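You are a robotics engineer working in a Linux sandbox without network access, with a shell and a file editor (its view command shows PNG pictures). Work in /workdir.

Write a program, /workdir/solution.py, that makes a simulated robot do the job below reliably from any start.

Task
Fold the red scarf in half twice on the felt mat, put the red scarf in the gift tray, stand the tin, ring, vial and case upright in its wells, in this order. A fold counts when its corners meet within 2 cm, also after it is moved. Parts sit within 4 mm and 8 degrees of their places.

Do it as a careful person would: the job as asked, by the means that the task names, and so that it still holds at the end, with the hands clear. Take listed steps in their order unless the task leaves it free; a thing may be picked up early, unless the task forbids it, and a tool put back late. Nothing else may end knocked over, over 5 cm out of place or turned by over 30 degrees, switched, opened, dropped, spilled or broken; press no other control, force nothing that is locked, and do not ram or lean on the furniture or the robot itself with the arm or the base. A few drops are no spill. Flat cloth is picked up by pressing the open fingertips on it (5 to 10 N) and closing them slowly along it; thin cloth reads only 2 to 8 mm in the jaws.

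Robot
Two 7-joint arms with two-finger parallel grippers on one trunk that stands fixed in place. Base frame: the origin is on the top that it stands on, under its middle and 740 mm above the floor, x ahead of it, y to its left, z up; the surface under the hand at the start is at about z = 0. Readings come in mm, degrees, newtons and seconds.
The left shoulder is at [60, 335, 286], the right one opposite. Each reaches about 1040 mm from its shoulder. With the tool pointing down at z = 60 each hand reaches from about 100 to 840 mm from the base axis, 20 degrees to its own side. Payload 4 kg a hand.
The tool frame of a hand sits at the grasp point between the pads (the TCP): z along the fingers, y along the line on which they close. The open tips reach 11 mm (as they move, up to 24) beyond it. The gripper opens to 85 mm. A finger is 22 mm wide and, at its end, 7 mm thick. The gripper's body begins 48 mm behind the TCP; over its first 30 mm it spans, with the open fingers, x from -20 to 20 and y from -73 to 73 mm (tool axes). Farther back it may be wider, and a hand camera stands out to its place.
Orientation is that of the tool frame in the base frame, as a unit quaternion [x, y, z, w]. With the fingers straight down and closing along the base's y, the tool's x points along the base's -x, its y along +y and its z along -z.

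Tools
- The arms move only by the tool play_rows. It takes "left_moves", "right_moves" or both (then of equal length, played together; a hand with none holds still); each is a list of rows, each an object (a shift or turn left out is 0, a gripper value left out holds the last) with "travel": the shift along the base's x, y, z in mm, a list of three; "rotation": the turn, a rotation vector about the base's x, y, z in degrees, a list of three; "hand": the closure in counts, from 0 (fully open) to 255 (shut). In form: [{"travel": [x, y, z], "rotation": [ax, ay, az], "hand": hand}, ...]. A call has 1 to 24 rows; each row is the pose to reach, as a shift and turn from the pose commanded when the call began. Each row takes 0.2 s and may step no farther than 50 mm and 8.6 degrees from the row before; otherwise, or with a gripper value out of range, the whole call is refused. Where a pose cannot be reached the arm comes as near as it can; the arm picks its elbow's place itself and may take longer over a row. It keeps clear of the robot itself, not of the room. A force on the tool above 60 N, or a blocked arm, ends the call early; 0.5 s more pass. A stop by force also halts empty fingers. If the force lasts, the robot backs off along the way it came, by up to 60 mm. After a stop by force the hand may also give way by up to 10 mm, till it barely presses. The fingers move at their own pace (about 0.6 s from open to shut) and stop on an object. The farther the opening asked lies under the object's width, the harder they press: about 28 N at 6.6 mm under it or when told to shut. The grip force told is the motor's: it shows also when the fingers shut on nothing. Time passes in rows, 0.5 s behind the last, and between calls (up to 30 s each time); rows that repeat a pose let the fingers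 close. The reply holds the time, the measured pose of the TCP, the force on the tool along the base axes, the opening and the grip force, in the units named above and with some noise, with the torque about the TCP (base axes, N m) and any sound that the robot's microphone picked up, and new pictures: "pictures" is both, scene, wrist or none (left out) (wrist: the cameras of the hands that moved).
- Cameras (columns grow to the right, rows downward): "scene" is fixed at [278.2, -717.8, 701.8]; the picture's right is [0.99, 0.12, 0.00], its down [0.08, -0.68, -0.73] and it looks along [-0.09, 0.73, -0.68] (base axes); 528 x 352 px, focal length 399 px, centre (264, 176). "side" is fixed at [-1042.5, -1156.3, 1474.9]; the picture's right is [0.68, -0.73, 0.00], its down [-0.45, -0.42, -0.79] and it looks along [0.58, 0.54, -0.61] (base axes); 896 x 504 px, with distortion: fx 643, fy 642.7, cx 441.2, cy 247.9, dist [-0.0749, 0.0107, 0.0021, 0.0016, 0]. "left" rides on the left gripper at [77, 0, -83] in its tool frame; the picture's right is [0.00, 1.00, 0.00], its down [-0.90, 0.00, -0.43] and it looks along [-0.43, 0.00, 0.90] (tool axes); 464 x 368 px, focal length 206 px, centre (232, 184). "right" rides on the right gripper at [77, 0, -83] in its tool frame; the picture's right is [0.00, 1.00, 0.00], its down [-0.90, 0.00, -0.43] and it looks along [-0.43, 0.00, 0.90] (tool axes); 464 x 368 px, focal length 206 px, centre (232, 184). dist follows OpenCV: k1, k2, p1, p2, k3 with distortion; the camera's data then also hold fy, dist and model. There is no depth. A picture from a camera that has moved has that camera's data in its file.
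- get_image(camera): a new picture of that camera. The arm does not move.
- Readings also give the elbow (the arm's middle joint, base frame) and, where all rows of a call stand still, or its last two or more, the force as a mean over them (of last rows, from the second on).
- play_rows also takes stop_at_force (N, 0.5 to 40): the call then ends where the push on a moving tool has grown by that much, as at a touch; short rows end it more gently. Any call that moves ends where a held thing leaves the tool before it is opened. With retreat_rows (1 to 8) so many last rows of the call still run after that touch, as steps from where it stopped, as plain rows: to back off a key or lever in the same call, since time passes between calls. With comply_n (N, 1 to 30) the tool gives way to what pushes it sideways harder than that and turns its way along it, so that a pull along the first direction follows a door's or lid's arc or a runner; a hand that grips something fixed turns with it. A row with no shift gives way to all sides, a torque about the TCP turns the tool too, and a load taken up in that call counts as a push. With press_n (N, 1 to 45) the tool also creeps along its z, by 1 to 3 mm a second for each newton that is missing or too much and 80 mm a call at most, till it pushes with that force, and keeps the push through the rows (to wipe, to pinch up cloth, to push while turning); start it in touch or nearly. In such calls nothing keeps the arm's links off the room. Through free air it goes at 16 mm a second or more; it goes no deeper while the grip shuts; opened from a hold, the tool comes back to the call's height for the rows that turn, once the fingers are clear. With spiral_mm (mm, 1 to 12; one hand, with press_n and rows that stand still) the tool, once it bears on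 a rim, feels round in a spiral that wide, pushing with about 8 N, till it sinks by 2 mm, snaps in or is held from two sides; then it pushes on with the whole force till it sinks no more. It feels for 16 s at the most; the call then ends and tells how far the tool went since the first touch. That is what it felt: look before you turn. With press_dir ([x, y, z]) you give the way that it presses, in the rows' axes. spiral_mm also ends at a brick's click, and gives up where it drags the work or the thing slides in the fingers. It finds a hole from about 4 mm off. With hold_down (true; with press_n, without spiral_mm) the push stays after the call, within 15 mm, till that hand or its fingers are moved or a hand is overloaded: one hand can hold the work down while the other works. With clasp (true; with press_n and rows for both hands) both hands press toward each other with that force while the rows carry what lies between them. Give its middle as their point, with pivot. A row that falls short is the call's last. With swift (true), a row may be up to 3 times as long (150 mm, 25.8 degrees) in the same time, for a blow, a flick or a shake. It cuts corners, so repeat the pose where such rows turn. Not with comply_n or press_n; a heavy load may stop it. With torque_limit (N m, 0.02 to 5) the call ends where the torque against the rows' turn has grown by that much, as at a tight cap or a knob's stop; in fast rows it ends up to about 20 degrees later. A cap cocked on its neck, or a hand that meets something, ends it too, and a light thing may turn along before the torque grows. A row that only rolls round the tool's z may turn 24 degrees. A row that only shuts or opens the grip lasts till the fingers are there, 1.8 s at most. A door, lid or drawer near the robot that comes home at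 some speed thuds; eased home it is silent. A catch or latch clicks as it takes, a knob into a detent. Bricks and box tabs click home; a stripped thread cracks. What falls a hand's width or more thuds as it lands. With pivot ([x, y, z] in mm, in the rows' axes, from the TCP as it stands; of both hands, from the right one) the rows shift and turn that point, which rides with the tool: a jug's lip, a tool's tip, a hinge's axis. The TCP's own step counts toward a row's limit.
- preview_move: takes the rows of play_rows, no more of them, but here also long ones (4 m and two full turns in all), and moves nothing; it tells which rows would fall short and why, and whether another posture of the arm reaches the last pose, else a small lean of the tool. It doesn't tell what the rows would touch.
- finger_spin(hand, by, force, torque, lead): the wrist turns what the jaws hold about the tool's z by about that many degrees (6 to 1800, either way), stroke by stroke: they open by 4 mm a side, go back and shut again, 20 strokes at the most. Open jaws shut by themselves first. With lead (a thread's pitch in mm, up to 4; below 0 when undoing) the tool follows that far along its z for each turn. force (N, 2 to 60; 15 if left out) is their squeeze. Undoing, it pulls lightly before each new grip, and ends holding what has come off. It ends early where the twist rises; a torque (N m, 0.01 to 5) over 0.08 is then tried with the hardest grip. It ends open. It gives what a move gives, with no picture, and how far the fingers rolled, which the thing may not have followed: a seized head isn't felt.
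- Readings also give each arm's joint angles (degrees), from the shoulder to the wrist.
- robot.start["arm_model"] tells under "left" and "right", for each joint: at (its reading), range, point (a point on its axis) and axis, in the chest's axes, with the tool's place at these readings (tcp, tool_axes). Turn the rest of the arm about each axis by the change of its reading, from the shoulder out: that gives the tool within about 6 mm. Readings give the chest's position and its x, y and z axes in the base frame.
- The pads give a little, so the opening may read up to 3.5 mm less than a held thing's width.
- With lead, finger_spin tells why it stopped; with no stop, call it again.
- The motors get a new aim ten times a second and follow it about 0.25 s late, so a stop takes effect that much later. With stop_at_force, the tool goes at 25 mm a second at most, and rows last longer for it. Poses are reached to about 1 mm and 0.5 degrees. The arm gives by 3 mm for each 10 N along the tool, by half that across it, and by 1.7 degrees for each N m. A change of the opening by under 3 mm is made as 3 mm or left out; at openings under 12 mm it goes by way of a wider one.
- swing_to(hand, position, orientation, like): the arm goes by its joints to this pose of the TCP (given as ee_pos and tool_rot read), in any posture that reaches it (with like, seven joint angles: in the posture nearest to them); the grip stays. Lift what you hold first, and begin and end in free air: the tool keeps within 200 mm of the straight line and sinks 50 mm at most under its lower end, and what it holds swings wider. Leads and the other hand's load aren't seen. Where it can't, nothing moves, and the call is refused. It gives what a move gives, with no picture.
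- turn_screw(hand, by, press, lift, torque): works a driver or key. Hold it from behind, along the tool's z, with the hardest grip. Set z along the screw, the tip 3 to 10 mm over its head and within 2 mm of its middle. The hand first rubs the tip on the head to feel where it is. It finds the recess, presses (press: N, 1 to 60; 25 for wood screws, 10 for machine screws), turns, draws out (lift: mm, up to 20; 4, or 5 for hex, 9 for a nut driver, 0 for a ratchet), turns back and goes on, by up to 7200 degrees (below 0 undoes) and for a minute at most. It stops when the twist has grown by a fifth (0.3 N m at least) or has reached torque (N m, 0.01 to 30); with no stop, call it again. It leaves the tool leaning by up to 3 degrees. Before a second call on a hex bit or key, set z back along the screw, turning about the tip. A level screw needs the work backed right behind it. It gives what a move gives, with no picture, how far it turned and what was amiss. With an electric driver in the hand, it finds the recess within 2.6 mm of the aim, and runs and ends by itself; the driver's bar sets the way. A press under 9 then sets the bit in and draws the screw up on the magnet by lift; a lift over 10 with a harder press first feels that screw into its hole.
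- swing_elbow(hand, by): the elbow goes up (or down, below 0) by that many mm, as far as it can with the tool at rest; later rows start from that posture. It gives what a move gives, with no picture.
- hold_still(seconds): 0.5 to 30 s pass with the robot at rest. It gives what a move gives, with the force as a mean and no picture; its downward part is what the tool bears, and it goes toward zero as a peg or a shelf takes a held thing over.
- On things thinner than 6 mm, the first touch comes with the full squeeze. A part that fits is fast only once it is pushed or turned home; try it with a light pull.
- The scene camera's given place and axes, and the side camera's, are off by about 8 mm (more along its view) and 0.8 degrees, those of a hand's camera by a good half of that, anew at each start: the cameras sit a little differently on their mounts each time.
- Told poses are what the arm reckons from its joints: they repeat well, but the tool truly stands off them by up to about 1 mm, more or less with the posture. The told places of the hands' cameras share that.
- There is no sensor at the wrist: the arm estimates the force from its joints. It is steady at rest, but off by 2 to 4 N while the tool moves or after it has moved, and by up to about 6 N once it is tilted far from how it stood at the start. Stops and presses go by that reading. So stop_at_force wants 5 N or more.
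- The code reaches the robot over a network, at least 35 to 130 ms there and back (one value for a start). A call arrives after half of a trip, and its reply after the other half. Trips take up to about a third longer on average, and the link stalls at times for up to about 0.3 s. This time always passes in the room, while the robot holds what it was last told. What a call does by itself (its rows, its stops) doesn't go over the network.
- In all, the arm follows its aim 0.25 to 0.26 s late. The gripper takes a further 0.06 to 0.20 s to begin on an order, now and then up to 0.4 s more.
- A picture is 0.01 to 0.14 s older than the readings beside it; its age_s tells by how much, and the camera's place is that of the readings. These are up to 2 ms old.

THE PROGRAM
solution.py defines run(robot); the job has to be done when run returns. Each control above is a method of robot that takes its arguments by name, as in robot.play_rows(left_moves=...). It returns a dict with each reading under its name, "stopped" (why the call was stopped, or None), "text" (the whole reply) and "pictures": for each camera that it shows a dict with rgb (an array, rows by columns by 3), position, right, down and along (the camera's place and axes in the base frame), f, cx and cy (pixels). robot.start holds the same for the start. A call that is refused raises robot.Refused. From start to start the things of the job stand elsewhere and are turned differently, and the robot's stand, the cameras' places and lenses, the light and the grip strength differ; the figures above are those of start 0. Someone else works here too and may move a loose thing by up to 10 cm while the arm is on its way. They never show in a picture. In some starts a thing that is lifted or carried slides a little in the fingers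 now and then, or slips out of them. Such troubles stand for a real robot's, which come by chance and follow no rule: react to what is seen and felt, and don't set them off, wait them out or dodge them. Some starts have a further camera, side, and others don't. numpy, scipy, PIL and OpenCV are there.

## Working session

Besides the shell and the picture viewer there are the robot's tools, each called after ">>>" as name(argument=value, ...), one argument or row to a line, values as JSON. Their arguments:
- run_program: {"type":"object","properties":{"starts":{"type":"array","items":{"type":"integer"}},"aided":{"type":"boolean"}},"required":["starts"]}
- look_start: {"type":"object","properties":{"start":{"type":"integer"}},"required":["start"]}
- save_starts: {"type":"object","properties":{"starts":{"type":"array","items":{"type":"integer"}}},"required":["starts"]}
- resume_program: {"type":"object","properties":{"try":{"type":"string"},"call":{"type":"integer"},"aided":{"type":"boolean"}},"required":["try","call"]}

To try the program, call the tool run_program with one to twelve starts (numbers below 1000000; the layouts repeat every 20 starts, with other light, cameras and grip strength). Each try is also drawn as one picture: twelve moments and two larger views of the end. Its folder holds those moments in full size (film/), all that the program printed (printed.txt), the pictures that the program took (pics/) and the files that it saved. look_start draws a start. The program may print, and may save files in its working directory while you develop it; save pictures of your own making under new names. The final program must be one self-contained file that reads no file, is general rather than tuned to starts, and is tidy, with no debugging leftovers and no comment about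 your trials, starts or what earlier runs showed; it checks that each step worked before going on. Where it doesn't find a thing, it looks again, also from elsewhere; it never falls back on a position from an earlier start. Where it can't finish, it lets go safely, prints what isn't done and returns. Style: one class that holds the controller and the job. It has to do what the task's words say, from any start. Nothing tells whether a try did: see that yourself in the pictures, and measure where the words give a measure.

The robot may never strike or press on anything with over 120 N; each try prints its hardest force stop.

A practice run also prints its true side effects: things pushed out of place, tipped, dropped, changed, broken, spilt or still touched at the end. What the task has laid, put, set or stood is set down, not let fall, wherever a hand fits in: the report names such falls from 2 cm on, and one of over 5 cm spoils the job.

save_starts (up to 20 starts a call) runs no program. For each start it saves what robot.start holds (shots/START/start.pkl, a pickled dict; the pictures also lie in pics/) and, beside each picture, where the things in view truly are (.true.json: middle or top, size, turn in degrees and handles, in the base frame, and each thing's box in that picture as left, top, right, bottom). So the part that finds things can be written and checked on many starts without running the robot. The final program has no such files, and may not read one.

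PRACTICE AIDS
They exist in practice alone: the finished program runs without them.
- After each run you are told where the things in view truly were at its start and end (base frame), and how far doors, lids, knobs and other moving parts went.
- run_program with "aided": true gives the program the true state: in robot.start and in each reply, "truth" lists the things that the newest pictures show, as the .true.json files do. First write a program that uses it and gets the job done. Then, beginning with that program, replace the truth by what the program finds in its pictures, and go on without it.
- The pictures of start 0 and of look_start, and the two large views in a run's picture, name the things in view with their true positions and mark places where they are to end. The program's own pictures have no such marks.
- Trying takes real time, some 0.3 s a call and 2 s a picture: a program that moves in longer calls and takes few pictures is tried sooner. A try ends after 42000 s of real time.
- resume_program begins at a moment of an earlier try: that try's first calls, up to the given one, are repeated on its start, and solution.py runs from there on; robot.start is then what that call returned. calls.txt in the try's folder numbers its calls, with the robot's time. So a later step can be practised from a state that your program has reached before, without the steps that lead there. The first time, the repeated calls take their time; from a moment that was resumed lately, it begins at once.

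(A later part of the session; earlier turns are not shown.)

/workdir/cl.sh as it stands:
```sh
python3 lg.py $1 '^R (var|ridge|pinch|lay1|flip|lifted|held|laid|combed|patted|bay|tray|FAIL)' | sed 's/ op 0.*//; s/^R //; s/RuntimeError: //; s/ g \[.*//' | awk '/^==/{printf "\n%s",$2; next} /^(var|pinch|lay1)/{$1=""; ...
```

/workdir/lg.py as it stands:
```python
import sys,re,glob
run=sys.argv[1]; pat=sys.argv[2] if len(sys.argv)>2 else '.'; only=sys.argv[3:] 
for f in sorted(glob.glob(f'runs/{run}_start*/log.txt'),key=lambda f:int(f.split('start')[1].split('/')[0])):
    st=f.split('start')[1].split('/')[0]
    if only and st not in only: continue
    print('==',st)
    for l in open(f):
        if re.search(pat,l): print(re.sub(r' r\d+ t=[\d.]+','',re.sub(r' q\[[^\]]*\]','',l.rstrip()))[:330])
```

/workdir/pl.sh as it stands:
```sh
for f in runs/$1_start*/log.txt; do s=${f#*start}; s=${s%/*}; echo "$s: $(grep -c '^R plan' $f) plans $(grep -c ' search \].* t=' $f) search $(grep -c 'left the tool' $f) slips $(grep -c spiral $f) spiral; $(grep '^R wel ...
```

>>> run_program(
  starts=[160,162,163,164,166,167,170,171,174,176,178,179],
  aided=true,
)

```text
start 160: the program ran to its end; ended at 542 s after 329 calls; force stops 0; side effects: none; picture: runs/206_start160/film.png
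truly, at the start (base frame, mm): red scarf middle [400.0, 353.0, 3.0], its own corners [[220.0, 533.0, 3.0], [220.0, 173.0, 3.0], [580.0, 173.0, 3.0], [580.0, 533.0, 3.0]], 100% lying open; felt mat top [460.0, 373.0, 3.0], turned 90.0 degrees; gift tray top [292.0, -37.0, 4.0], turned 90.0 degrees; hair pin tin middle [81.0, -224.0, 13.0], turned -163.0 degrees; wooden scarf ring middle [187.0, -309.0, 13.0], turned 4.0 degrees; glitter vial middle [101.0, -143.0, 21.0], turned -26.0 degrees; brooch case middle [392.0, -306.0, 15.0], turned -133.0 degrees; small wicker basket middle [504.0, -78.0, 20.0], turned -91.0 degrees; gift tray middle [292.0, -77.0, 15.0], turned -90.0 degrees
truly, at the end (base frame, mm): red scarf middle [287.0, -47.0, 10.0], its own corners [[206.0, -129.0, 10.0], [212.0, -121.0, 4.0], [212.0, -123.0, 8.0], [214.0, -118.0, 8.0]], 21% lying open; felt mat top [460.0, 373.0, 3.0], turned 90.0 degrees; gift tray top [293.0, -40.0, 4.0], turned 90.0 degrees; hair pin tin middle [365.0, -187.0, 21.0], turned 102.0 degrees; wooden scarf ring middle [309.0, -188.0, 21.0], turned -16.0 degrees; glitter vial middle [265.0, -188.0, 29.0], turned -116.0 degrees; brooch case middle [312.0, -341.0, 15.0], turned -141.0 degrees; bare hair stick middle [232.0, -446.0, 22.0], turned -90.0 degrees; bare hair stick middle [232.0, -484.0, 22.0], turned -90.0 degrees; stick rest middle [210.0, -485.0, 11.0], turned -90.0 degrees; bare hair stick middle [232.0, -522.0, 22.0], turned -90.0 degrees; gift tray middle [293.0, -80.0, 15.0], turned -90.0 degrees; pearl bead middle [210.0, -630.0, 11.0], turned -90.0 degrees; small wicker basket middle [509.0, -72.0, 20.0], turned -91.0 degrees; spacer bead middle [160.0, -630.0, 8.0], turned -90.0 degrees; folded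 teal t-shirt middle [345.0, 768.0, 31.0], turned -89.0 degrees
Stopped: the parts do not stay in their wells. Not done: case.

start 162: the program ran to its end; ended at 355 s after 188 calls; force stops 0; side effects: none; picture: runs/206_start162/film.png
truly, at the start (base frame, mm): red scarf middle [400.0, 153.0, 3.0], its own corners [[220.0, 333.0, 3.0], [220.0, -27.0, 3.0], [580.0, -27.0, 3.0], [580.0, 333.0, 3.0]], 100% lying open; felt mat top [460.0, 173.0, 3.0], turned 90.0 degrees; gift tray top [292.0, -238.0, 4.0], turned 90.0 degrees; hair pin tin middle [545.0, -533.0, 13.0], turned -57.0 degrees; wooden scarf ring middle [162.0, -542.0, 13.0], turned -142.0 degrees; glitter vial middle [369.0, -502.0, 21.0], turned 82.0 degrees; brooch case middle [301.0, -531.0, 15.0], turned -171.0 degrees; bare hair stick middle [232.0, -647.0, 22.0], turned -90.0 degrees; hair stick pattern card middle [619.0, -845.0, 133.0], turned -90.0 degrees; bare hair stick middle [232.0, -685.0, 22.0], turned -90.0 degrees; bare hair stick middle [232.0, -723.0, 22.0], turned -90.0 degrees; stick rest middle [210.0, -685.0, 11.0], turned -90.0 degrees; small wicker basket middle [531.0, -291.0, 20.0], turned -88.0 degrees; pearl bead middle [260.0, -830.0, 11.0], turned -90.0 degrees; gift tray middle [292.0, -278.0, 15.0], turned -90.0 degrees
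truly, at the end (base frame, mm): red scarf middle [285.0, -250.0, 12.0], its own corners [[203.0, -323.0, 23.0], [207.0, -324.0, 4.0], [203.0, -325.0, 5.0], [200.0, -311.0, 13.0]], 20% lying open; felt mat top [460.0, 173.0, 3.0], turned 90.0 degrees; gift tray top [291.0, -238.0, 4.0], turned 89.0 degrees; hair pin tin middle [365.0, -385.0, 21.0], turned -147.0 degrees; wooden scarf ring middle [306.0, -385.0, 21.0], turned -68.0 degrees; glitter vial middle [263.0, -384.0, 29.0], turned -9.0 degrees; brooch case middle [213.0, -383.0, 23.0], turned -90.0 degrees; gift tray middle [291.0, -278.0, 15.0], turned -91.0 degrees; small wicker basket middle [531.0, -280.0, 20.0], turned -89.0 degrees; bare hair stick middle [232.0, -647.0, 22.0], turned -90.0 degrees; bare hair stick middle [232.0, -685.0, 22.0], turned -90.0 degrees; stick rest middle [210.0, -685.0, 11.0], turned -90.0 degrees; folded teal t-shirt middle [345.0, 568.0, 31.0], turned -89.0 degrees; bare hair stick middle [232.0, -723.0, 22.0], turned -90.0 degrees; folded teal t-shirt middle [355.0, 572.0, 10.0], turned -91.0 degrees
The scarf lies folded in the tray and the four parts stand in their wells.

start 163: the program ran to its end; ended at 406 s after 191 calls; force stops 0; side effects: none; picture: runs/206_start163/film.png
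truly, at the start (base frame, mm): red scarf middle [400.0, 353.0, 3.0], its own corners [[220.0, 533.0, 3.0], [220.0, 173.0, 3.0], [580.0, 173.0, 3.0], [580.0, 533.0, 3.0]], 100% lying open; felt mat top [460.0, 373.0, 3.0], turned 90.0 degrees; gift tray top [292.0, -37.0, 4.0], turned 90.0 degrees; hair pin tin middle [21.0, -241.0, 13.0], turned 1.0 degrees; wooden scarf ring middle [322.0, -288.0, 13.0], turned 91.0 degrees; glitter vial middle [374.0, -270.0, 21.0], turned -58.0 degrees; brooch case middle [108.0, -138.0, 15.0], turned 102.0 degrees; small wicker basket middle [523.0, -125.0, 20.0], turned -90.0 degrees; gift tray middle [292.0, -77.0, 15.0], turned -90.0 degrees
truly, at the end (base frame, mm): red scarf middle [298.0, -43.0, 11.0], its own corners [[211.0, -119.0, 7.0], [214.0, -109.0, 5.0], [214.0, -111.0, 6.0], [218.0, -114.0, 6.0]], 21% lying open; felt mat top [460.0, 373.0, 3.0], turned 90.0 degrees; gift tray top [302.0, -40.0, 4.0], turned 88.0 degrees; hair pin tin middle [371.0, -189.0, 21.0], turned -90.0 degrees; wooden scarf ring middle [313.0, -188.0, 21.0], turned -1.0 degrees; glitter vial middle [268.0, -186.0, 29.0], turned -147.0 degrees; brooch case middle [220.0, -183.0, 23.0], turned -2.0 degrees; gift tray middle [300.0, -80.0, 15.0], turned -92.0 degrees; small wicker basket middle [523.0, -125.0, 20.0], turned -90.0 degrees; bare hair stick middle [232.0, -446.0, 22.0], turned -90.0 degrees; bare hair stick middle [232.0, -484.0, 22.0], turned -90.0 degrees; stick rest middle [210.0, -485.0, 11.0], turned -90.0 degrees; folded teal t-shirt middle [345.0, 768.0, 31.0], turned -89.0 degrees; bare hair stick middle [232.0, -522.0, 22.0], turned -90.0 degrees; folded teal t-shirt middle [355.0, 772.0, 10.0], turned -91.0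 degrees
The scarf lies folded in the tray and the four parts stand in their wells.

start 164: the program ran to its end; ended at 328 s after 181 calls; force stops 0; side effects: none; picture: runs/206_start164/film.png
truly, at the start (base frame, mm): red scarf middle [400.0, 53.0, 3.0], its own corners [[220.0, 233.0, 3.0], [220.0, -127.0, 3.0], [580.0, -127.0, 3.0], [580.0, 233.0, 3.0]], 100% lying open; felt mat top [460.0, 73.0, 3.0], turned 90.0 degrees; gift tray top [292.0, -337.0, 4.0], turned 90.0 degrees; hair pin tin middle [566.0, -609.0, 13.0], turned 148.0 degrees; wooden scarf ring middle [144.0, -638.0, 13.0], turned 179.0 degrees; glitter vial middle [202.0, -559.0, 21.0], turned -104.0 degrees; brooch case middle [487.0, -625.0, 15.0], turned 161.0 degrees; bare hair stick middle [232.0, -784.0, 22.0], turned -90.0 degrees; bare hair stick middle [232.0, -746.0, 22.0], turned -90.0 degrees; bare hair stick middle [232.0, -822.0, 22.0], turned -90.0 degrees; stick rest middle [210.0, -785.0, 11.0], turned -90.0 degrees; pearl bead middle [210.0, -930.0, 11.0], turned -90.0 degrees; pearl bead middle [260.0, -930.0, 11.0], turned -90.0 degrees; spacer bead middle [160.0, -930.0, 8.0], turned -90.0 degrees; bead tray middle [210.0, -1030.0, 5.0], turned -90.0 degrees; gift tray middle [292.0, -377.0, 15.0], turned -90.0 degrees
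truly, at the end (base frame, mm): red scarf middle [282.0, -346.0, 13.0], its own corners [[200.0, -411.0, 14.0], [207.0, -420.0, 6.0], [196.0, -415.0, 7.0], [216.0, -416.0, 6.0]], 19% lying open; felt mat top [460.0, 73.0, 3.0], turned 90.0 degrees; gift tray top [293.0, -339.0, 4.0], turned 90.0 degrees; hair pin tin middle [367.0, -485.0, 21.0], turned 87.0 degrees; wooden scarf ring middle [309.0, -485.0, 21.0], turned -91.0 degrees; glitter vial middle [266.0, -485.0, 29.0], turned 167.0 degrees; brooch case middle [216.0, -486.0, 23.0], turned 90.0 degrees; gift tray middle [293.0, -379.0, 15.0], turned -90.0 degrees; small wicker basket middle [498.0, -390.0, 20.0], turned -91.0 degrees; bare hair stick middle [232.0, -746.0, 22.0], turned -90.0 degrees; folded teal t-shirt middle [345.0, 468.0, 31.0], turned -89.0 degrees; bare hair stick middle [232.0, -784.0, 22.0], turned -90.0 degrees; folded teal t-shirt middle [355.0, 472.0, 10.0], turned -91.0 degrees; stick rest middle [210.0, -785.0, 11.0], turned -90.0 degrees; bare hair stick middle [232.0, -822.0, 22.0], turned -90.0 degrees
The scarf lies folded in the tray and the four parts stand in their wells.

start 166: the program ran to its end; ended at 371 s after 202 calls; force stops 0; side effects: none; picture: runs/206_start166/film.png
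truly, at the start (base frame, mm): red scarf middle [400.0, -47.0, 3.0], its own corners [[220.0, 133.0, 3.0], [220.0, -227.0, 3.0], [580.0, -227.0, 3.0], [580.0, 133.0, 3.0]], 100% lying open; felt mat top [460.0, -27.0, 3.0], turned 90.0 degrees; gift tray top [292.0, -438.0, 4.0], turned 90.0 degrees; hair pin tin middle [269.0, -767.0, 13.0], turned 86.0 degrees; wooden scarf ring middle [412.0, -722.0, 13.0], turned 141.0 degrees; glitter vial middle [91.0, -730.0, 21.0], turned -140.0 degrees; brooch case middle [123.0, -661.0, 15.0], turned 90.0 degrees; bare hair stick middle [232.0, -847.0, 22.0], turned -90.0 degrees; bare hair stick middle [232.0, -885.0, 22.0], turned -90.0 degrees; stick rest middle [210.0, -885.0, 11.0], turned -90.0 degrees; bare hair stick middle [232.0, -923.0, 22.0], turned -90.0 degrees; gift tray middle [292.0, -478.0, 15.0], turned -90.0 degrees
truly, at the end (base frame, mm): red scarf middle [298.0, -444.0, 12.0], its own corners [[224.0, -523.0, 18.0], [225.0, -522.0, 9.0], [222.0, -526.0, 11.0], [222.0, -517.0, 13.0]], 20% lying open; felt mat top [460.0, -27.0, 3.0], turned 90.0 degrees; gift tray top [292.0, -438.0, 4.0], turned 90.0 degrees; hair pin tin middle [365.0, -585.0, 21.0], turned -5.0 degrees; wooden scarf ring middle [309.0, -585.0, 21.0], turned 45.0 degrees; glitter vial middle [264.0, -585.0, 29.0], turned -50.0 degrees; brooch case middle [214.0, -585.0, 23.0], turned 180.0 degrees; gift tray middle [292.0, -478.0, 15.0], turned -90.0 degrees; small wicker basket middle [496.0, -487.0, 20.0], turned -90.0 degrees; folded teal t-shirt middle [345.0, 368.0, 31.0], turned -89.0 degrees; bare hair stick middle [232.0, -847.0, 22.0], turned -90.0 degrees; folded teal t-shirt middle [355.0, 372.0, 10.0], turned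 -91.0 degrees; bare hair stick middle [232.0, -885.0, 22.0], turned -90.0 degrees; stick rest middle [210.0, -885.0, 11.0], turned -90.0 degrees; bare hair stick middle [232.0, -923.0, 22.0], turned -90.0 degrees
The scarf lies folded in the tray and the four parts stand in their wells.

start 167: the program ran to its end; ended at 345 s after 182 calls; force stops 0; side effects: none; picture: runs/206_start167/film.png
truly, at the start (base frame, mm): red scarf middle [400.0, 353.0, 3.0], its own corners [[220.0, 533.0, 3.0], [220.0, 173.0, 3.0], [580.0, 173.0, 3.0], [580.0, 533.0, 3.0]], 100% lying open; felt mat top [460.0, 373.0, 3.0], turned 90.0 degrees; gift tray top [292.0, -38.0, 4.0], turned 90.0 degrees; hair pin tin middle [210.0, -329.0, 13.0], turned -32.0 degrees; wooden scarf ring middle [321.0, -326.0, 13.0], turned -25.0 degrees; glitter vial middle [134.0, -225.0, 21.0], turned 160.0 degrees; brooch case middle [548.0, -322.0, 15.0], turned -35.0 degrees; small wicker basket middle [529.0, -103.0, 20.0], turned -93.0 degrees; gift tray middle [292.0, -78.0, 15.0], turned -90.0 degrees; bare hair stick middle [232.0, -447.0, 22.0], turned -90.0 degrees; bare hair stick middle [232.0, -485.0, 22.0], turned -90.0 degrees; stick rest middle [210.0, -485.0, 11.0], turned -90.0 degrees; bare hair stick middle [232.0, -523.0, 22.0], turned -90.0 degrees; hair stick pattern card middle [619.0, -645.0, 133.0], turned -90.0 degrees
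truly, at the end (base frame, mm): red scarf middle [295.0, -45.0, 11.0], its own corners [[214.0, -123.0, 11.0], [225.0, -121.0, 6.0], [214.0, -117.0, 4.0], [213.0, -117.0, 7.0]], 21% lying open; felt mat top [460.0, 373.0, 3.0], turned 90.0 degrees; gift tray top [293.0, -39.0, 4.0], turned 90.0 degrees; hair pin tin middle [367.0, -186.0, 21.0], turned -62.0 degrees; wooden scarf ring middle [310.0, -187.0, 21.0], turned -114.0 degrees; glitter vial middle [266.0, -186.0, 29.0], turned 86.0 degrees; brooch case middle [217.0, -185.0, 23.0], turned -90.0 degrees; gift tray middle [293.0, -79.0, 15.0], turned -90.0 degrees; small wicker basket middle [531.0, -96.0, 20.0], turned -94.0 degrees; bare hair stick middle [232.0, -447.0, 22.0], turned -90.0 degrees; bare hair stick middle [232.0, -485.0, 22.0], turned -90.0 degrees; stick rest middle [210.0, -485.0, 11.0], turned -90.0 degrees; folded teal t-shirt middle [345.0, 768.0, 31.0], turned -89.0 degrees; bare hair stick middle [232.0, -523.0, 22.0], turned -90.0 degrees
The scarf lies folded in the tray and the four parts stand in their wells.

start 170: the program ran to its end; ended at 357 s after 187 calls; force stops 0; side effects: none; picture: runs/206_start170/film.png
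truly, at the start (base frame, mm): red scarf middle [400.0, 353.0, 3.0], its own corners [[220.0, 533.0, 3.0], [220.0, 173.0, 3.0], [580.0, 173.0, 3.0], [580.0, 533.0, 3.0]], 100% lying open; felt mat top [460.0, 373.0, 3.0], turned 90.0 degrees; gift tray top [292.0, -37.0, 4.0], turned 90.0 degrees; hair pin tin middle [593.0, -300.0, 13.0], turned 20.0 degrees; wooden scarf ring middle [355.0, -286.0, 13.0], turned 100.0 degrees; glitter vial middle [115.0, -228.0, 21.0], turned -153.0 degrees; brooch case middle [450.0, -291.0, 15.0], turned 18.0 degrees; small wicker basket middle [512.0, -85.0, 20.0], turned -89.0 degrees; gift tray middle [292.0, -77.0, 15.0], turned -90.0 degrees
truly, at the end (base frame, mm): red scarf middle [292.0, -48.0, 11.0], its own corners [[220.0, -124.0, 9.0], [212.0, -116.0, 4.0], [214.0, -122.0, 10.0], [213.0, -119.0, 10.0]], 20% lying open; felt mat top [460.0, 373.0, 3.0], turned 90.0 degrees; gift tray top [291.0, -40.0, 4.0], turned 90.0 degrees; hair pin tin middle [365.0, -187.0, 21.0], turned -70.0 degrees; wooden scarf ring middle [308.0, -188.0, 21.0], turned 11.0 degrees; glitter vial middle [264.0, -187.0, 29.0], turned 131.0 degrees; brooch case middle [214.0, -187.0, 23.0], turned -90.0 degrees; gift tray middle [291.0, -80.0, 15.0], turned -90.0 degrees; small wicker basket middle [512.0, -78.0, 20.0], turned -90.0 degrees; bare hair stick middle [232.0, -446.0, 22.0], turned -90.0 degrees; bare hair stick middle [232.0, -484.0, 22.0], turned -90.0 degrees; stick rest middle [210.0, -485.0, 11.0], turned -90.0 degrees; folded teal t-shirt middle [345.0, 768.0, 31.0], turned -89.0 degrees; bare hair stick middle [232.0, -522.0, 22.0], turned -90.0 degrees; folded teal t-shirt middle [355.0, 772.0, 10.0], turned -91.0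 degrees
The scarf lies folded in the tray and the four parts stand in their wells.

start 171: the program ran to its end; ended at 349 s after 184 calls; force stops 0; side effects: none; picture: runs/206_start171/film.png
truly, at the start (base frame, mm): red scarf middle [400.0, 53.0, 3.0], its own corners [[220.0, 233.0, 3.0], [220.0, -127.0, 3.0], [580.0, -127.0, 3.0], [580.0, 233.0, 3.0]], 100% lying open; felt mat top [460.0, 73.0, 3.0], turned 90.0 degrees; gift tray top [292.0, -337.0, 4.0], turned 90.0 degrees; hair pin tin middle [389.0, -616.0, 13.0], turned -72.0 degrees; wooden scarf ring middle [167.0, -580.0, 13.0], turned 93.0 degrees; glitter vial middle [100.0, -637.0, 21.0], turned 35.0 degrees; brooch case middle [513.0, -626.0, 15.0], turned 39.0 degrees; small wicker basket middle [522.0, -391.0, 20.0], turned -99.0 degrees; gift tray middle [292.0, -377.0, 15.0], turned -90.0 degrees; bare hair stick middle [232.0, -746.0, 22.0], turned -90.0 degrees
truly, at the end (base frame, mm): red scarf middle [293.0, -343.0, 11.0], its own corners [[221.0, -415.0, 10.0], [210.0, -411.0, 4.0], [210.0, -419.0, 6.0], [210.0, -408.0, 7.0]], 20% lying open; felt mat top [460.0, 73.0, 3.0], turned 90.0 degrees; gift tray top [292.0, -337.0, 4.0], turned 90.0 degrees; hair pin tin middle [366.0, -483.0, 21.0], turned -162.0 degrees; wooden scarf ring middle [309.0, -483.0, 21.0], turned 4.0 degrees; glitter vial middle [265.0, -483.0, 29.0], turned 124.0 degrees; brooch case middle [215.0, -485.0, 23.0], turned 90.0 degrees; gift tray middle [292.0, -377.0, 15.0], turned -90.0 degrees; small wicker basket middle [522.0, -391.0, 20.0], turned -99.0 degrees; bare hair stick middle [232.0, -746.0, 22.0], turned -90.0 degrees; folded teal t-shirt middle [345.0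, 468.0, 31.0], turned -89.0 degrees; bare hair stick middle [232.0, -784.0, 22.0], turned -90.0 degrees; folded teal t-shirt middle [355.0, 472.0, 10.0], turned -91.0 degrees; stick rest middle [210.0, -785.0, 11.0], turned -90.0 degrees; bare hair stick middle [232.0, -822.0, 22.0], turned -90.0 degrees
The scarf lies folded in the tray and the four parts stand in their wells.

start 174: the program ran to its end; ended at 341 s after 185 calls; force stops 0; side effects: none; picture: runs/206_start174/film.png
truly, at the start (base frame, mm): red scarf middle [400.0, 53.0, 3.0], its own corners [[220.0, 233.0, 3.0], [220.0, -127.0, 3.0], [580.0, -127.0, 3.0], [580.0, 233.0, 3.0]], 100% lying open; felt mat top [460.0, 73.0, 3.0], turned 90.0 degrees; gift tray top [292.0, -338.0, 4.0], turned 90.0 degrees; hair pin tin middle [150.0, -597.0, 13.0], turned -50.0 degrees; wooden scarf ring middle [526.0, -609.0, 13.0], turned 136.0 degrees; glitter vial middle [460.0, -618.0, 21.0], turned 139.0 degrees; brooch case middle [388.0, -598.0, 15.0], turned -114.0 degrees; gift tray middle [292.0, -378.0, 15.0], turned -90.0 degrees; small wicker basket middle [496.0, -387.0, 20.0], turned -90.0 degrees; bare hair stick middle [232.0, -747.0, 22.0], turned -90.0 degrees; bare hair stick middle [232.0, -785.0, 22.0], turned -90.0 degrees
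truly, at the end (base frame, mm): red scarf middle [285.0, -343.0, 12.0], its own corners [[223.0, -423.0, 6.0], [210.0, -419.0, 4.0], [199.0, -421.0, 5.0], [209.0, -416.0, 7.0]], 20% lying open; felt mat top [460.0, 73.0, 3.0], turned 90.0 degrees; gift tray top [293.0, -339.0, 4.0], turned 90.0 degrees; hair pin tin middle [368.0, -485.0, 21.0], turned 38.0 degrees; wooden scarf ring middle [309.0, -485.0, 21.0], turned 46.0 degrees; glitter vial middle [265.0, -485.0, 29.0], turned 49.0 degrees; brooch case middle [216.0, -485.0, 23.0], turned -179.0 degrees; gift tray middle [293.0, -379.0, 15.0], turned -90.0 degrees; small wicker basket middle [496.0, -387.0, 20.0], turned -90.0 degrees; bare hair stick middle [232.0, -747.0, 22.0], turned -90.0 degrees; folded teal t-shirt middle [345.0, 468.0, 31.0], turned -89.0 degrees; bare hair stick middle [232.0, -785.0, 22.0], turned -90.0 degrees; folded teal t-shirt middle [355.0, 472.0, 10.0], turned -91.0 degrees; stick rest middle [210.0, -785.0, 11.0], turned -90.0 degrees; bare hair stick middle [232.0, -823.0, 22.0], turned -90.0 degrees
The scarf lies folded in the tray and the four parts stand in their wells.

start 176: the program ran to its end; ended at 378 s after 207 calls; force stops 0; side effects: none; picture: runs/206_start176/film.png
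truly, at the start (base frame, mm): red scarf middle [400.0, 303.0, 3.0], its own corners [[220.0, 483.0, 3.0], [220.0, 123.0, 3.0], [580.0, 123.0, 3.0], [580.0, 483.0, 3.0]], 100% lying open; felt mat top [460.0, 323.0, 3.0], turned 90.0 degrees; gift tray top [292.0, -87.0, 4.0], turned 90.0 degrees; hair pin tin middle [237.0, -346.0, 13.0], turned -85.0 degrees; wooden scarf ring middle [433.0, -378.0, 13.0], turned 1.0 degrees; glitter vial middle [605.0, -348.0, 21.0], turned -138.0 degrees; brooch case middle [329.0, -384.0, 15.0], turned 121.0 degrees; small wicker basket middle [496.0, -137.0, 20.0], turned -90.0 degrees; bare hair stick middle [232.0, -496.0, 22.0], turned -90.0 degrees; gift tray middle [292.0, -127.0, 15.0], turned -90.0 degrees; bare hair stick middle [232.0, -534.0, 22.0], turned -90.0 degrees; stick rest middle [210.0, -535.0, 11.0], turned -90.0 degrees; bare hair stick middle [232.0, -572.0, 22.0], turned -90.0 degrees
truly, at the end (base frame, mm): red scarf middle [286.0, -94.0, 12.0], its own corners [[211.0, -174.0, 9.0], [206.0, -169.0, 5.0], [201.0, -164.0, 7.0], [210.0, -169.0, 6.0]], 20% lying open; felt mat top [460.0, 323.0, 3.0], turned 90.0 degrees; gift tray top [293.0, -89.0, 4.0], turned 90.0 degrees; hair pin tin middle [367.0, -236.0, 21.0], turned -55.0 degrees; wooden scarf ring middle [309.0, -237.0, 21.0], turned -90.0 degrees; glitter vial middle [265.0, -236.0, 29.0], turned 132.0 degrees; brooch case middle [216.0, -236.0, 23.0], turned -180.0 degrees; gift tray middle [293.0, -129.0, 15.0], turned -90.0 degrees; small wicker basket middle [498.0, -132.0, 20.0], turned -91.0 degrees; bare hair stick middle [232.0, -496.0, 22.0], turned -90.0 degrees; bare hair stick middle [232.0, -534.0, 22.0], turned -90.0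 degrees; stick rest middle [210.0, -535.0, 11.0], turned -90.0 degrees; folded teal t-shirt middle [345.0, 718.0, 31.0], turned -89.0 degrees; bare hair stick middle [232.0, -572.0, 22.0], turned -90.0 degrees; folded teal t-shirt middle [355.0, 722.0, 10.0], turned -91.0 degrees
The scarf lies folded in the tray and the four parts stand in their wells.

start 178: the program ran to its end; ended at 376 s after 195 calls; force stops 0; side effects: none; picture: runs/206_start178/film.png
truly, at the start (base frame, mm): red scarf middle [350.0, 353.0, 3.0], its own corners [[170.0, 533.0, 3.0], [170.0, 173.0, 3.0], [530.0, 173.0, 3.0], [530.0, 533.0, 3.0]], 100% lying open; felt mat top [410.0, 373.0, 3.0], turned 90.0 degrees; gift tray top [242.0, -37.0, 4.0], turned 90.0 degrees; hair pin tin middle [373.0, -303.0, 13.0], turned -97.0 degrees; wooden scarf ring middle [189.0, -349.0, 13.0], turned 143.0 degrees; glitter vial middle [449.0, -348.0, 21.0], turned 24.0 degrees; brooch case middle [179.0, -275.0, 15.0], turned -66.0 degrees; small wicker basket middle [482.0, -85.0, 20.0], turned -90.0 degrees; gift tray middle [242.0, -77.0, 15.0], turned -90.0 degrees
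truly, at the end (base frame, mm): red scarf middle [239.0, -44.0, 11.0], its own corners [[160.0, -121.0, 7.0], [177.0, -126.0, 4.0], [175.0, -128.0, 4.0], [167.0, -120.0, 7.0]], 20% lying open; felt mat top [410.0, 373.0, 3.0], turned 90.0 degrees; gift tray top [241.0, -38.0, 4.0], turned 90.0 degrees; hair pin tin middle [316.0, -185.0, 21.0], turned 172.0 degrees; wooden scarf ring middle [258.0, -186.0, 21.0], turned 104.0 degrees; glitter vial middle [213.0, -185.0, 29.0], turned -53.0 degrees; brooch case middle [165.0, -184.0, 23.0], turned -90.0 degrees; gift tray middle [241.0, -78.0, 15.0], turned -90.0 degrees; small wicker basket middle [471.0, -81.0, 20.0], turned -96.0 degrees; bare hair stick middle [182.0, -446.0, 22.0], turned -90.0 degrees; bare hair stick middle [182.0, -484.0, 22.0], turned -90.0 degrees; stick rest middle [160.0, -485.0, 11.0], turned -90.0 degrees; folded teal t-shirt middle [295.0, 768.0, 31.0], turned -89.0 degrees; bare hair stick middle [182.0, -522.0, 22.0], turned -90.0 degrees; folded teal t-shirt middle [305.0, 772.0, 10.0], turned -91.0 degrees
The scarf lies folded in the tray and the four parts stand in their wells.

start 179: the program ran to its end; ended at 352 s after 186 calls; force stops 0; side effects: none; picture: runs/206_start179/film.png
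truly, at the start (base frame, mm): red scarf middle [350.0, 3.0, 3.0], its own corners [[170.0, 183.0, 3.0], [170.0, -177.0, 3.0], [530.0, -177.0, 3.0], [530.0, 183.0, 3.0]], 100% lying open; felt mat top [410.0, 23.0, 3.0], turned 90.0 degrees; gift tray top [242.0, -387.0, 4.0], turned 90.0 degrees; hair pin tin middle [191.0, -636.0, 13.0], turned 131.0 degrees; wooden scarf ring middle [418.0, -670.0, 13.0], turned 155.0 degrees; glitter vial middle [38.0, -625.0, 21.0], turned -22.0 degrees; brooch case middle [319.0, -651.0, 15.0], turned -34.0 degrees; bare hair stick middle [182.0, -796.0, 22.0], turned -90.0 degrees; bare hair stick middle [182.0, -834.0, 22.0], turned -90.0 degrees; bare hair stick middle [182.0, -872.0, 22.0], turned -90.0 degrees; stick rest middle [160.0, -835.0, 11.0], turned -90.0 degrees; pearl bead middle [210.0, -980.0, 11.0], turned -90.0 degrees; pearl bead middle [160.0, -980.0, 11.0], turned -90.0 degrees; spacer bead middle [110.0, -980.0, 8.0], turned -90.0 degrees; bead tray middle [160.0, -1080.0, 5.0], turned -90.0 degrees; gift tray middle [242.0, -427.0, 15.0], turned -90.0 degrees
truly, at the end (base frame, mm): red scarf middle [230.0, -395.0, 11.0], its own corners [[158.0, -470.0, 18.0], [157.0, -456.0, 4.0], [154.0, -472.0, 4.0], [153.0, -468.0, 6.0]], 21% lying open; felt mat top [410.0, 23.0, 3.0], turned 90.0 degrees; gift tray top [242.0, -387.0, 4.0], turned 90.0 degrees; hair pin tin middle [317.0, -533.0, 21.0], turned 34.0 degrees; wooden scarf ring middle [259.0, -534.0, 21.0], turned 65.0 degrees; glitter vial middle [216.0, -534.0, 29.0], turned 68.0 degrees; brooch case middle [166.0, -533.0, 23.0], turned -90.0 degrees; gift tray middle [242.0, -427.0, 15.0], turned -90.0 degrees; small wicker basket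 middle [489.0, -452.0, 20.0], turned -83.0 degrees; bare hair stick middle [182.0, -796.0, 22.0], turned -90.0 degrees; folded teal t-shirt middle [295.0, 418.0, 31.0], turned -89.0 degrees; folded teal t-shirt middle [305.0, 422.0, 10.0], turned -91.0 degrees; bare hair stick middle [182.0, -834.0, 22.0], turned -90.0 degrees; stick rest middle [160.0, -835.0, 11.0], turned -90.0 degrees; bare hair stick middle [182.0, -872.0, 22.0], turned -90.0 degrees; teal t-shirt middle [598.0, 502.0, 40.0], its own corners (two of the hem, then the upper outer ends) [[519.0, 497.0, 9.0], [591.0, 506.0, 9.0], [647.0, 404.0, 9.0], [543.0, 579.0, 9.0]], the middle of its top edge [682.0, 480.0, 13.0], 20% lying open
The scarf lies folded in the tray and the four parts stand in their wells.
```

```bash
cd /workdir; sh cl.sh 206 | grep -v "laid\|combed" | cut -c1-150; sh pl.sh 206
```

```text
160 33.3 35.4; l6.1 r4.9 [1.7, 1.7]; [148,160,161,160] d [-12,7] [-1,6];
   flip [-176,-2] [[-1,1],[-5,16],[-5,10],[-1,7]] z [4,3,3,4] max 16 top 24
   lifted 0.00 w2.0 [[-7,11],[-6,13],[-7,6],[-13,12]] z [12,10,13,13] max 8 top 111
   held [[29,12],[24,14],[30,6],[21,10]] max 12 w 2.0 2.0 mid [-20,64,-37]
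   patted [[0,-6],[-2,3],[0,-1],[2,4]] z [27,4,19,18] max 25 top 40 bay [-89,79,-91,90]
   tray [[-6,-6],[2,2],[0,0],[4,5]] z [10,4,8,8] max 14 top 38
   FAIL the parts do not stay in their wells
162 17.5 18.6; l6.9 r5.7 [1.7, 1.7]; [160,161,161,162] d [-2,4] [0,4];
   flip [-176,-3] [[-1,2],[-1,18],[-1,14],[-9,0]] z [5,3,4,5] max 20 top 28
   lifted 0.00 w1.9 [[-7,12],[-2,15],[-5,11],[-17,8]] z [17,11,16,20] max 19 top 112
   held [[25,8],[29,10],[29,5],[17,3]] max 13 w 1.9 1.9 mid [-19,61,-38]
   patted [[6,-5],[-1,-2],[-5,-3],[-1,9]] z [29,14,15,21] max 18 top 44 bay [-94,76,-108,78]
   tray [[-1,-3],[4,-3],[0,-5],[-4,10]] z [23,4,5,14] max 20 top 42
163 16.2 16.1; l7.9 r5.8 [1.4, 1.4]; [155,146,150,160] d [-5,4] [-4,4];
   flip [-174,-1] [[0,0],[-7,15],[-4,11],[0,9]] z [5,3,4,4] max 17 top 27
   lifted 0.00 w2.5 [[-3,6],[-14,9],[-13,4],[-9,9]] z [15,17,18,16] max 12 top 115
   held [[28,1],[18,6],[20,1],[22,4]] max 12 w 2.5 2.5 mid [-18,63,-32]
   patted [[0,-6],[-2,4],[-2,2],[4,-1]] z [16,4,5,6] max 16 top 43 bay [-77,85,-96,86]
   tray [[-3,-5],[0,4],[-1,2],[4,-1]] z [7,5,6,6] max 10 top 43
164 16.7 16.4; l8.5 r2.9 [1.8, 1.8]; [147,161,159,158] d [-11,10] [2,10];
   flip [-171,-2] [[-3,0],[-5,19],[-10,7],[0,11]] z [4,3,4,4] max 19 top 27
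   lifted 0.00 w2.1 [[-5,15],[1,20],[-5,7],[-7,20]] z [18,14,21,16] max 16 top 100
   held [[24,4],[26,3],[23,-9],[24,9]] max 18 w 2.1 2.1 mid [-23,55,-35]
   patted [[8,1],[-4,-2],[-14,2],[10,0]] z [19,9,19,17] max 24 top 44 bay [-92,69,-96,84]
   tray [[-4,4],[2,-4],[-8,0],[10,0]] z [13,6,7,6] max 19 top 41
166 16.6 16.8; l2.9 r3.8 [1.5, 1.5]; [159,160,162,165] d [-6,6] [-2,6];
   flip [-173,-1] [[-2,1],[0,16],[1,10],[-1,4]] z [4,3,4,4] max 15 top 27
   lifted 0.02 w2.0 [[-15,0],[-8,12],[-10,4],[-17,0]] z [7,3,5,7] max 16 top 98
   held [[23,4],[30,14],[32,9],[22,3]] max 17 w 2.0 2.0 mid [-15,65,-37]
   patted [[4,-2],[2,-1],[-2,-3],[-2,6]] z [26,11,16,18] max 15 top 42 bay [-69,93,-89,91]
   tray [[1,-1],[2,0],[-1,-3],[-1,5]] z [17,9,11,13] max 8 top 40
167 24.6 25.8; l5.1 r4.7 [1.7, 1.7]; [160,161,161,163] d [-3,5] [0,5];
   flip [-180,-5] [[2,3],[-5,17],[-6,12],[-5,1]] z [4,3,3,4] max 16 top 27
   lifted 0.00 w2.1 [[-10,2],[-10,10],[-20,0],[-19,-1]] z [9,9,19,19] max 17 top 123
   held [[32,8],[23,15],[21,5],[22,4]] max 12 w 2.1 2.1 mid [-19,64,-38]
   patted [[1,-7],[6,0],[-4,4],[-3,4]] z [18,12,16,16] max 12 top 40 bay [-79,85,-95,90]
   tray [[-2,-4],[8,-2],[-2,2],[-4,2]] z [11,6,4,7] max 13 top 38
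170 18.1 20.8; l5.7 r5.0 [1.5, 1.5]; [160,161,159,163] d [-3,5] [2,5];
   flip [-173,-3] [[1,2],[0,20],[-2,14],[-7,0]] z [4,3,4,3] max 21 top 28
   lifted 0.00 w2.0 [[-4,11],[2,20],[-5,14],[-12,8]] z [12,9,12,16] max 20 top 108
   held [[29,5],[24,11],[27,6],[23,4]] max 11 w 2.0 2.0 mid [-17,62,-38]
   patted [[10,-9],[-5,5],[-2,0],[-2,3]] z [13,9,18,18] max 21 top 39 bay [-76,81,-96,84]
   tray [[6,-4],[-3,5],[-1,-2],[-1,2]] z [9,4,10,10] max 14 top 40
171 19.8 18.5; l3.8 r5.7 [1.5, 1.5]; [159,154,158,161] d [-2,3] [-4,3];
   flip [-172,1] [[1,2],[0,16],[1,12],[-12,-2]] z [3,3,4,3] max 22 top 26
   lifted 0.00 w2.1 [[-6,7],[-2,14],[-3,10],[-15,4]] z [17,13,16,20] max 18 top 106
   held [[26,0],[20,7],[30,4],[19,-2]] max 13 w 2.1 2.1 mid [-18,62,-33]
   patted [[8,-8],[-4,6],[-1,-4],[-2,6]] z [19,13,19,20] max 19 top 39 bay [-79,86,-97,86]
   tray [[8,-2],[-4,2],[-2,-6],[-2,6]] z [10,4,6,7] max 14 top 39
174 25.1 25.0; l6.1 r6.0 [1.6, 1.6]; [149,147,154,154] d [-5,4] [-7,5];
   flip [-177,-7] [[0,1],[-11,7],[-8,2],[-9,-1]] z [4,3,4,4] max 13 top 29
   lifted 0.00 w2.0 [[-5,9],[-10,5],[-7,1],[-13,6]] z [17,17,21,21] max 9 top 106
   held [[27,3],[18,6],[31,-2],[24,3]] max 19 w 2.0 2.0 mid [-20,60,-35]
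   patted [[10,-6],[-2,3],[-8,-2],[0,5]] z [20,15,24,23] max 18 top 41 bay [-88,74,-88,91]
   tray [[13,-3],[-1,1],[-11,-1],[-2,4]] z [6,4,5,7] max 24 top 38
176 25.3 25.0; l5.3 r6.6 [1.5, 1.5]; [160,159,161,159] d [1,3] [-2,3];
   flip [-179,-3] [[2,1],[-3,16],[-2,13],[0,7]] z [4,3,4,4] max 16 top 27
   lifted 0.05 w2.0 [[-13,3],[-24,-1],[-24,-4],[-22,4]] z [11,20,21,19] max 16 top 113
   held [[33,7],[23,1],[22,-3],[22,5]] max 15 w 2.0 2.0 mid [-16,60,-36]
   patted [[9,-9],[-5,1],[-9,7],[4,1]] z [18,4,4,14] max 28 top 43 bay [-88,73,-93,91]
   tray [[4,-6],[-1,0],[-6,6],[3,0]] z [9,5,7,6] max 15 top 41
178 20.5 21.5; l6.0 r4.4 [1.7, 1.7]; [159,159,157,162] d [-3,5] [2,6];
   flip [-173,3] [[1,1],[0,23],[-3,17],[0,6]] z [3,3,3,3] max 22 top 26
   lifted 0.00 w2.0 [[-7,6],[-3,20],[-9,13],[-12,7]] z [8,3,7,11] max 18 top 109
   held [[33,10],[30,19],[33,16],[26,8]] max 12 w 2.0 2.0 mid [-17,64,-37]
   patted [[-2,-3],[4,-1],[2,-3],[-3,8]] z [21,13,14,18] max 13 top 36 bay [-83,86,-89,95]
   tray [[-10,3],[8,-3],[5,-4],[-2,4]] z [7,4,4,7] max 19 top 36
179 23.2 27.4; l6.8 r5.7 [1.7, 1.7]; [155,160,160,160] d [-5,5] [0,5];
   flip [-173,1] [[-3,1],[0,20],[-1,15],[-4,7]] z [4,3,4,4] max 19 top 29
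   lifted 0.00 w2.0 [[-3,9],[0,19],[-1,13],[-9,11]] z [14,10,12,16] max 13 top 111
   held [[25,1],[19,10],[26,4],[19,3]] max 13 w 2.0 2.0 mid [-22,60,-37]
   patted [[3,-5],[-3,10],[-4,-4],[3,0]] z [22,10,10,17] max 20 top 40 bay [-94,69,-95,88]
   tray [[2,-4],[2,10],[-2,-5],[-2,-1]] z [18,4,4,6] max 20 top 40
160: 15 plans 10 search 2 slips 0 spiral; [293.1,-184.7,-0.1] [292.8,-187.4,-0.1] tin+[-2,0,0]t0 ring+[0,-1,0]t0 vial+[0,-1,0]t0 R FAIL RuntimeError: the parts do not stay in their wells
162: 4 plans 6 search 0 slips 0 spiral; [292.9,-385.3,-0.1] [291.6,-385.3,-0.8] tin+[2,1,0]t0 ring+[0,0,0]t0 vial+[1,1,0]t0 case+[1,1,0]t0 
163: 4 plans 10 search 0 slips 0 spiral; [292.6,-184.3,0.0] [296.9,-186.9,-1.7] tin+[1,1,0]t0 ring+[0,0,0]t0 vial+[-1,0,0]t0 case+[1,1,0]t0 
164: 4 plans 3 search 0 slips 0 spiral; [293.0,-484.0,0.1] [293.3,-485.0,0.4] tin+[0,1,0]t0 ring+[0,1,0]t0 vial+[0,1,0]t0 case+[0,0,0]t0 
166: 6 plans 8 search 0 slips 0 spiral; [291.6,-584.5,-0.1] [291.1,-585.5,0.1] tin+[-1,0,0]t0 ring+[0,0,0]t0 vial+[0,0,0]t0 case+[-1,0,0]t0 
167: 4 plans 3 search 0 slips 0 spiral; [291.8,-185.0,-0.1] [293.4,-186.8,0.3] tin+[0,0,0]t0 ring+[0,-1,0]t0 vial+[0,0,0]t0 case+[1,1,0]t0 
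170: 4 plans 10 search 0 slips 0 spiral; [292.0,-185.0,0.0] [291.6,-187.7,0.1] tin+[0,0,0]t0 ring+[0,-1,0]t0 vial+[0,0,0]t0 case+[0,0,0]t0 
171: 4 plans 3 search 0 slips 0 spiral; [293.0,-484.0,-0.0] [293.3,-483.4,0.3] tin+[0,1,0]t0 ring+[0,1,0]t0 vial+[0,1,0]t0 case+[0,-1,0]t0 
174: 4 plans 5 search 0 slips 0 spiral; [292.5,-483.9,-0.1] [293.7,-484.7,0.3] tin+[1,1,0]t0 ring+[0,1,0]t0 vial+[0,1,0]t0 case+[0,1,0]t0 
176: 6 plans 12 search 0 slips 0 spiral; [292.0,-234.5,-0.0] [292.7,-236.1,0.1] tin+[0,0,0]t0 ring+[0,-1,0]t0 vial+[0,0,0]t0 case+[0,0,0]t0 
178: 5 plans 10 search 0 slips 0 spiral; [241.5,-185.0,0.0] [241.4,-186.1,0.6] tin+[1,0,0]t0 ring+[0,-1,0]t0 vial+[0,0,0]t0 case+[1,1,0]t0 
179: 4 plans 8 search 0 slips 0 spiral; [242.6,-534.5,-0.1] [243.6,-534.4,0.8] tin+[1,1,0]t0 ring+[0,0,0]t0 vial+[2,0,0]t0 case+[1,1,0]t0 
```

```bash
cd /workdir; cp dev/core.py dev/core_206.py; python3 lg.py 206 '^R (plan|in_hand|approach) case|left the tool|pick' 160 | sed 's/ q\[[^]]*\]//; s/ r[0-9]* t=[0-9.]*//' | sed -n '10,48p' | cut -c1-200; for s in 166 176 178; do python3 lg.py 206 '^R (plan|in_hand)' $s | cut -c1-100; done
```

```text
[125 pick ] r[192.9,-307.8,79.5] F[0,0,0] w31.4 g15 ring[187,-310,57]y-1t1
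[151 pick ] r[101.4,-139.6,86.0] F[1,-2,0] w38.9 g0
[152 pick ] r[101.7,-139.5,34.8] F[0,-1,-1] w38.9 g0
[153 pick ] r[101.9,-139.7,35.9] F[-1,-1,0] w22.8 g17 vial[102,-142,21]y-26t0
[154 pick ] r[102.2,-138.9,77.6] F[0,-1,-1] w22.8 g17 vial[102,-142,63]y-26t0
R plan case [395,-307] [227,180,12]
R approach case seen [-1.8,1.2,0.0] 1.0 true [-2.9,1.3,0.5] tilt 0
R approach case seen [-85.5,-28.9,0.0] 0.65 true [-88.1,-27.9,0.5] tilt 0
R plan case [308,-335] [223,180,12]
R approach case seen [-1.5,0.6,0.0] 1.0 true [-2.6,0.9,0.5] tilt 0
R approach case seen [-0.1,-0.1,0.0] 1.0 true [-1.1,0.3,0.5] tilt 0
[179 pick ] r[308.7,-332.0,84.3] F[-1,-2,1] w60.4 g0
[180 pick ] r[307.8,-332.7,32.9] F[1,0,0] w60.4 g0
[181 pick ] r[307.9,-332.7,33.0] F[1,0,1] w43.9 g5 case[306,-335,15]y-132t0
[182 pick ] r[307.9,-332.7,32.9] F[1,0,1] w60.4 g0
R plan case [306,-334] [227,180,12]
R approach case seen [0.7,-0.8,0.0] 1.0 true [-0.0,-0.6,0.5] tilt 0
R approach case seen [-0.0,-0.0,0.0] 1.0 true [-0.7,0.1,0.5] tilt 0
[193 pick ] r[308.3,-333.3,83.6] F[1,0,1] w60.4 g0
[194 pick ] r[308.6,-332.6,32.8] F[1,-1,1] w60.4 g0
[195 pick ] r[308.6,-332.6,33.0] F[1,-1,2] w43.9 g4 case[306,-335,15]y-133t0
[196 pick ] r[308.6,-332.6,32.9] F[1,-1,1] w60.4 g0
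R plan case [307,-335] [227,180,9]
R approach case seen [0.5,-0.5,0.0] 1.0 true [-0.6,0.2,0.5] tilt 0
R approach case seen [0.1,-0.3,0.0] 1.0 true [-1.2,0.7,0.5] tilt 0
[207 pick ] r[308.9,-334.4,82.7] F[1,-1,0] w60.4 g0
[208 pick ] r[308.8,-334.9,32.2] F[0,0,0] w60.4 g0
[209 pick ] r[308.8,-334.9,33.2] F[1,0,0] w43.9 g5 case[307,-336,15]y-132t0
[210 pick ] r[309.1,-334.9,32.7] F[0,0,-1] w60.4 g0
R plan case [307,-336] [228,180,12]
R approach case seen [1.1,-0.6,0.0] 1.0 true [-0.3,0.0,0.5] tilt 0
R approach case seen [-0.2,0.4,0.0] 1.0 true [-1.4,0.6,0.5] tilt 0
[221 pick ] r[310.0,-334.1,83.8] F[0,-1,-1] w60.4 g0
[222 pick ] r[309.5,-334.3,33.5] F[1,0,0] w60.4 g0
[223 pick ] r[309.6,-334.3,33.6] F[1,0,1] w43.9 g5 case[308,-336,15]y-132t0
[224 pick ] r[309.5,-334.3,33.6] F[1,0,0] w60.4 g0
R plan case [308,-336] [228,180,12]
R approach case seen [0.7,-0.1,0.0] 1.0 true [-0.1,0.2,0.5] tilt 0
R approach case seen [-0.3,-0.2,0.0] 1.0 true [-0.8,0.4,0.5] tilt 0
== 166
R plan tin [270,-767] [270,180,0]
R in_hand tin seen [0.0,0.0,0.5] 0.92 true [0.1,0.3,0.4] tilt 0
R in_hand tin seen [0.0,0.0,1.2] 0.92 true [0.2,0.2,0.2] tilt 0
R plan ring [412,-722] [270,180,0]
R plan ring [412,-722] [270,180,0]
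R plan ring [463,-740] [270,180,0]
R in_hand ring seen [0.0,0.0,0.7] 0.77 true [0.3,0.6,0.0] tilt 0
R in_hand ring seen [0.0,0.0,-0.4] 0.7 true [0.1,-0.0,0.1] tilt 0
R plan vial [89,-730] [90,180,0]
R in_hand vial seen [0.0,0.0,-0.1] 0.88 true [-0.1,0.6,0.3] tilt 0
R in_hand vial seen [0.0,0.0,0.8] 0.77 true [-0.8,-0.2,-0.2] tilt 0
R plan case [123,-661] [91,180,0]
R in_hand case seen [0.0,0.0,-2.6] 0.82 true [0.2,0.8,-2.4] tilt 0
R in_hand case seen [0.0,0.0,-2.1] 0.72 true [-0.4,0.0,-2.7] tilt 0
== 176
R plan tin [237,-346] [150,180,15]
R in_hand tin seen [0.0,0.0,-0.1] 0.75 true [0.7,-0.3,-0.4] tilt 0
R in_hand tin seen [0.0,0.0,-0.1] 0.92 true [0.5,-0.4,0.0] tilt 0
R plan ring [433,-378] [270,180,0]
R in_hand ring seen [0.0,0.0,0.5] 0.8 true [-0.3,-0.1,0.2] tilt 0
R in_hand ring seen [0.0,0.0,-0.1] 0.86 true [0.5,-0.1,-0.2] tilt 0
R plan vial [605,-349] [270,180,6]
R in_hand vial seen [0.0,0.0,0.5] 0.8 true [-0.6,-0.3,0.5] tilt 0
R in_hand vial seen [0.0,0.0,-0.2] 0.69 true [0.1,0.2,0.3] tilt 0
R plan case [330,-383] [121,180,15]
R plan case [329,-385] [121,180,15]
R plan case [421,-390] [120,180,15]
R in_hand case seen [0.0,0.0,-0.5] 0.72 true [-0.1,-0.3,-0.1] tilt 0
R in_hand case seen [0.0,0.0,-0.0] 0.49 true [-0.4,-0.0,0.3] tilt 0
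== 178
R plan tin [372,-304] [270,180,0]
R in_hand tin seen [0.0,0.0,0.2] 1.0 true [-0.1,1.1,0.2] tilt 0
R in_hand tin seen [0.0,0.0,-0.5] 0.72 true [0.7,0.4,0.3] tilt 0
R plan ring [187,-351] [165,180,24]
R plan ring [260,-316] [225,180,12]
R in_hand ring seen [0.0,0.0,-0.0] 0.9 true [1.0,0.7,-0.4] tilt 1
R in_hand ring seen [0.0,0.0,0.1] 0.85 true [0.9,-0.1,-0.5] tilt 0
R plan vial [447,-349] [270,180,9]
R in_hand vial seen [0.0,0.0,0.3] 0.79 true [0.3,-0.0,0.2] tilt 0
R in_hand vial seen [0.0,0.0,0.3] 0.76 true [0.4,-0.1,0.2] tilt 0
R plan case [179,-276] [204,180,24]
R in_hand case seen [0.0,0.0,0.1] 0.83 true [1.1,0.7,-0.1] tilt 0
R in_hand case seen [0.0,0.0,-1.8] 0.6 true [0.3,0.5,-3.4] tilt 4
```

```bash
cd /workdir && grep -n "tray\[" runs/206_start163/log.txt | sed 's/ q\[[^]]*\]//; s/ r[0-9]* t=[0-9.]*//; s/ S\[\[.*op[0-9.]*//' | cut -c1-220 | head -20; ls runs/206_start160 | grep in_hand | grep png
```

```text
1:[1 survey ] l[440.3,131.3,310.6] F[0,0,0] w0.0 g16 r[437.8,-140.9,297.0] F[0,0,0] w0.0 g16 q[0,21,-38,88,13,76,141] tin[21,-241,13]y1t0 ring[322,-288,13]y91t0 vial[374,-270,21]y-58t0 case[108,-138,15]y102t0 tray[292,-7
130:[108 seat ] r[373.3,-182.7,40.0] F[-1,3,1] w54.7 g0 tin[368,-185,21]y-89t0 tray[293,-79,15]y-90t0
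196:[159 seat ] r[266.1,-184.9,41.1] F[1,-2,10] w22.3 g20 tin[370,-188,21]y-90t0 ring[312,-187,21]y-1t0 vial[266,-185,29]y-147t0 tray[299,-79,15]y-92t0 the right tool went since the first touch: [-0.9, 0.7, -0.1]
229:[183 seat ] r[222.5,-183.5,42.5] F[2,1,8] w43.6 g20 tin[371,-189,21]y-90t0 ring[313,-188,21]y-1t0 vial[268,-186,29]y-147t0 case[220,-183,23]y-2t0 tray[300,-80,15]y-92t0 the right tool went since the first touch: [0.7
v101_in_hand_right.png
v106_in_hand_right.png
v126_in_hand_right.png
v130_in_hand_right.png
v155_in_hand_right.png
v159_in_hand_right.png
v323_in_hand_right.png
```

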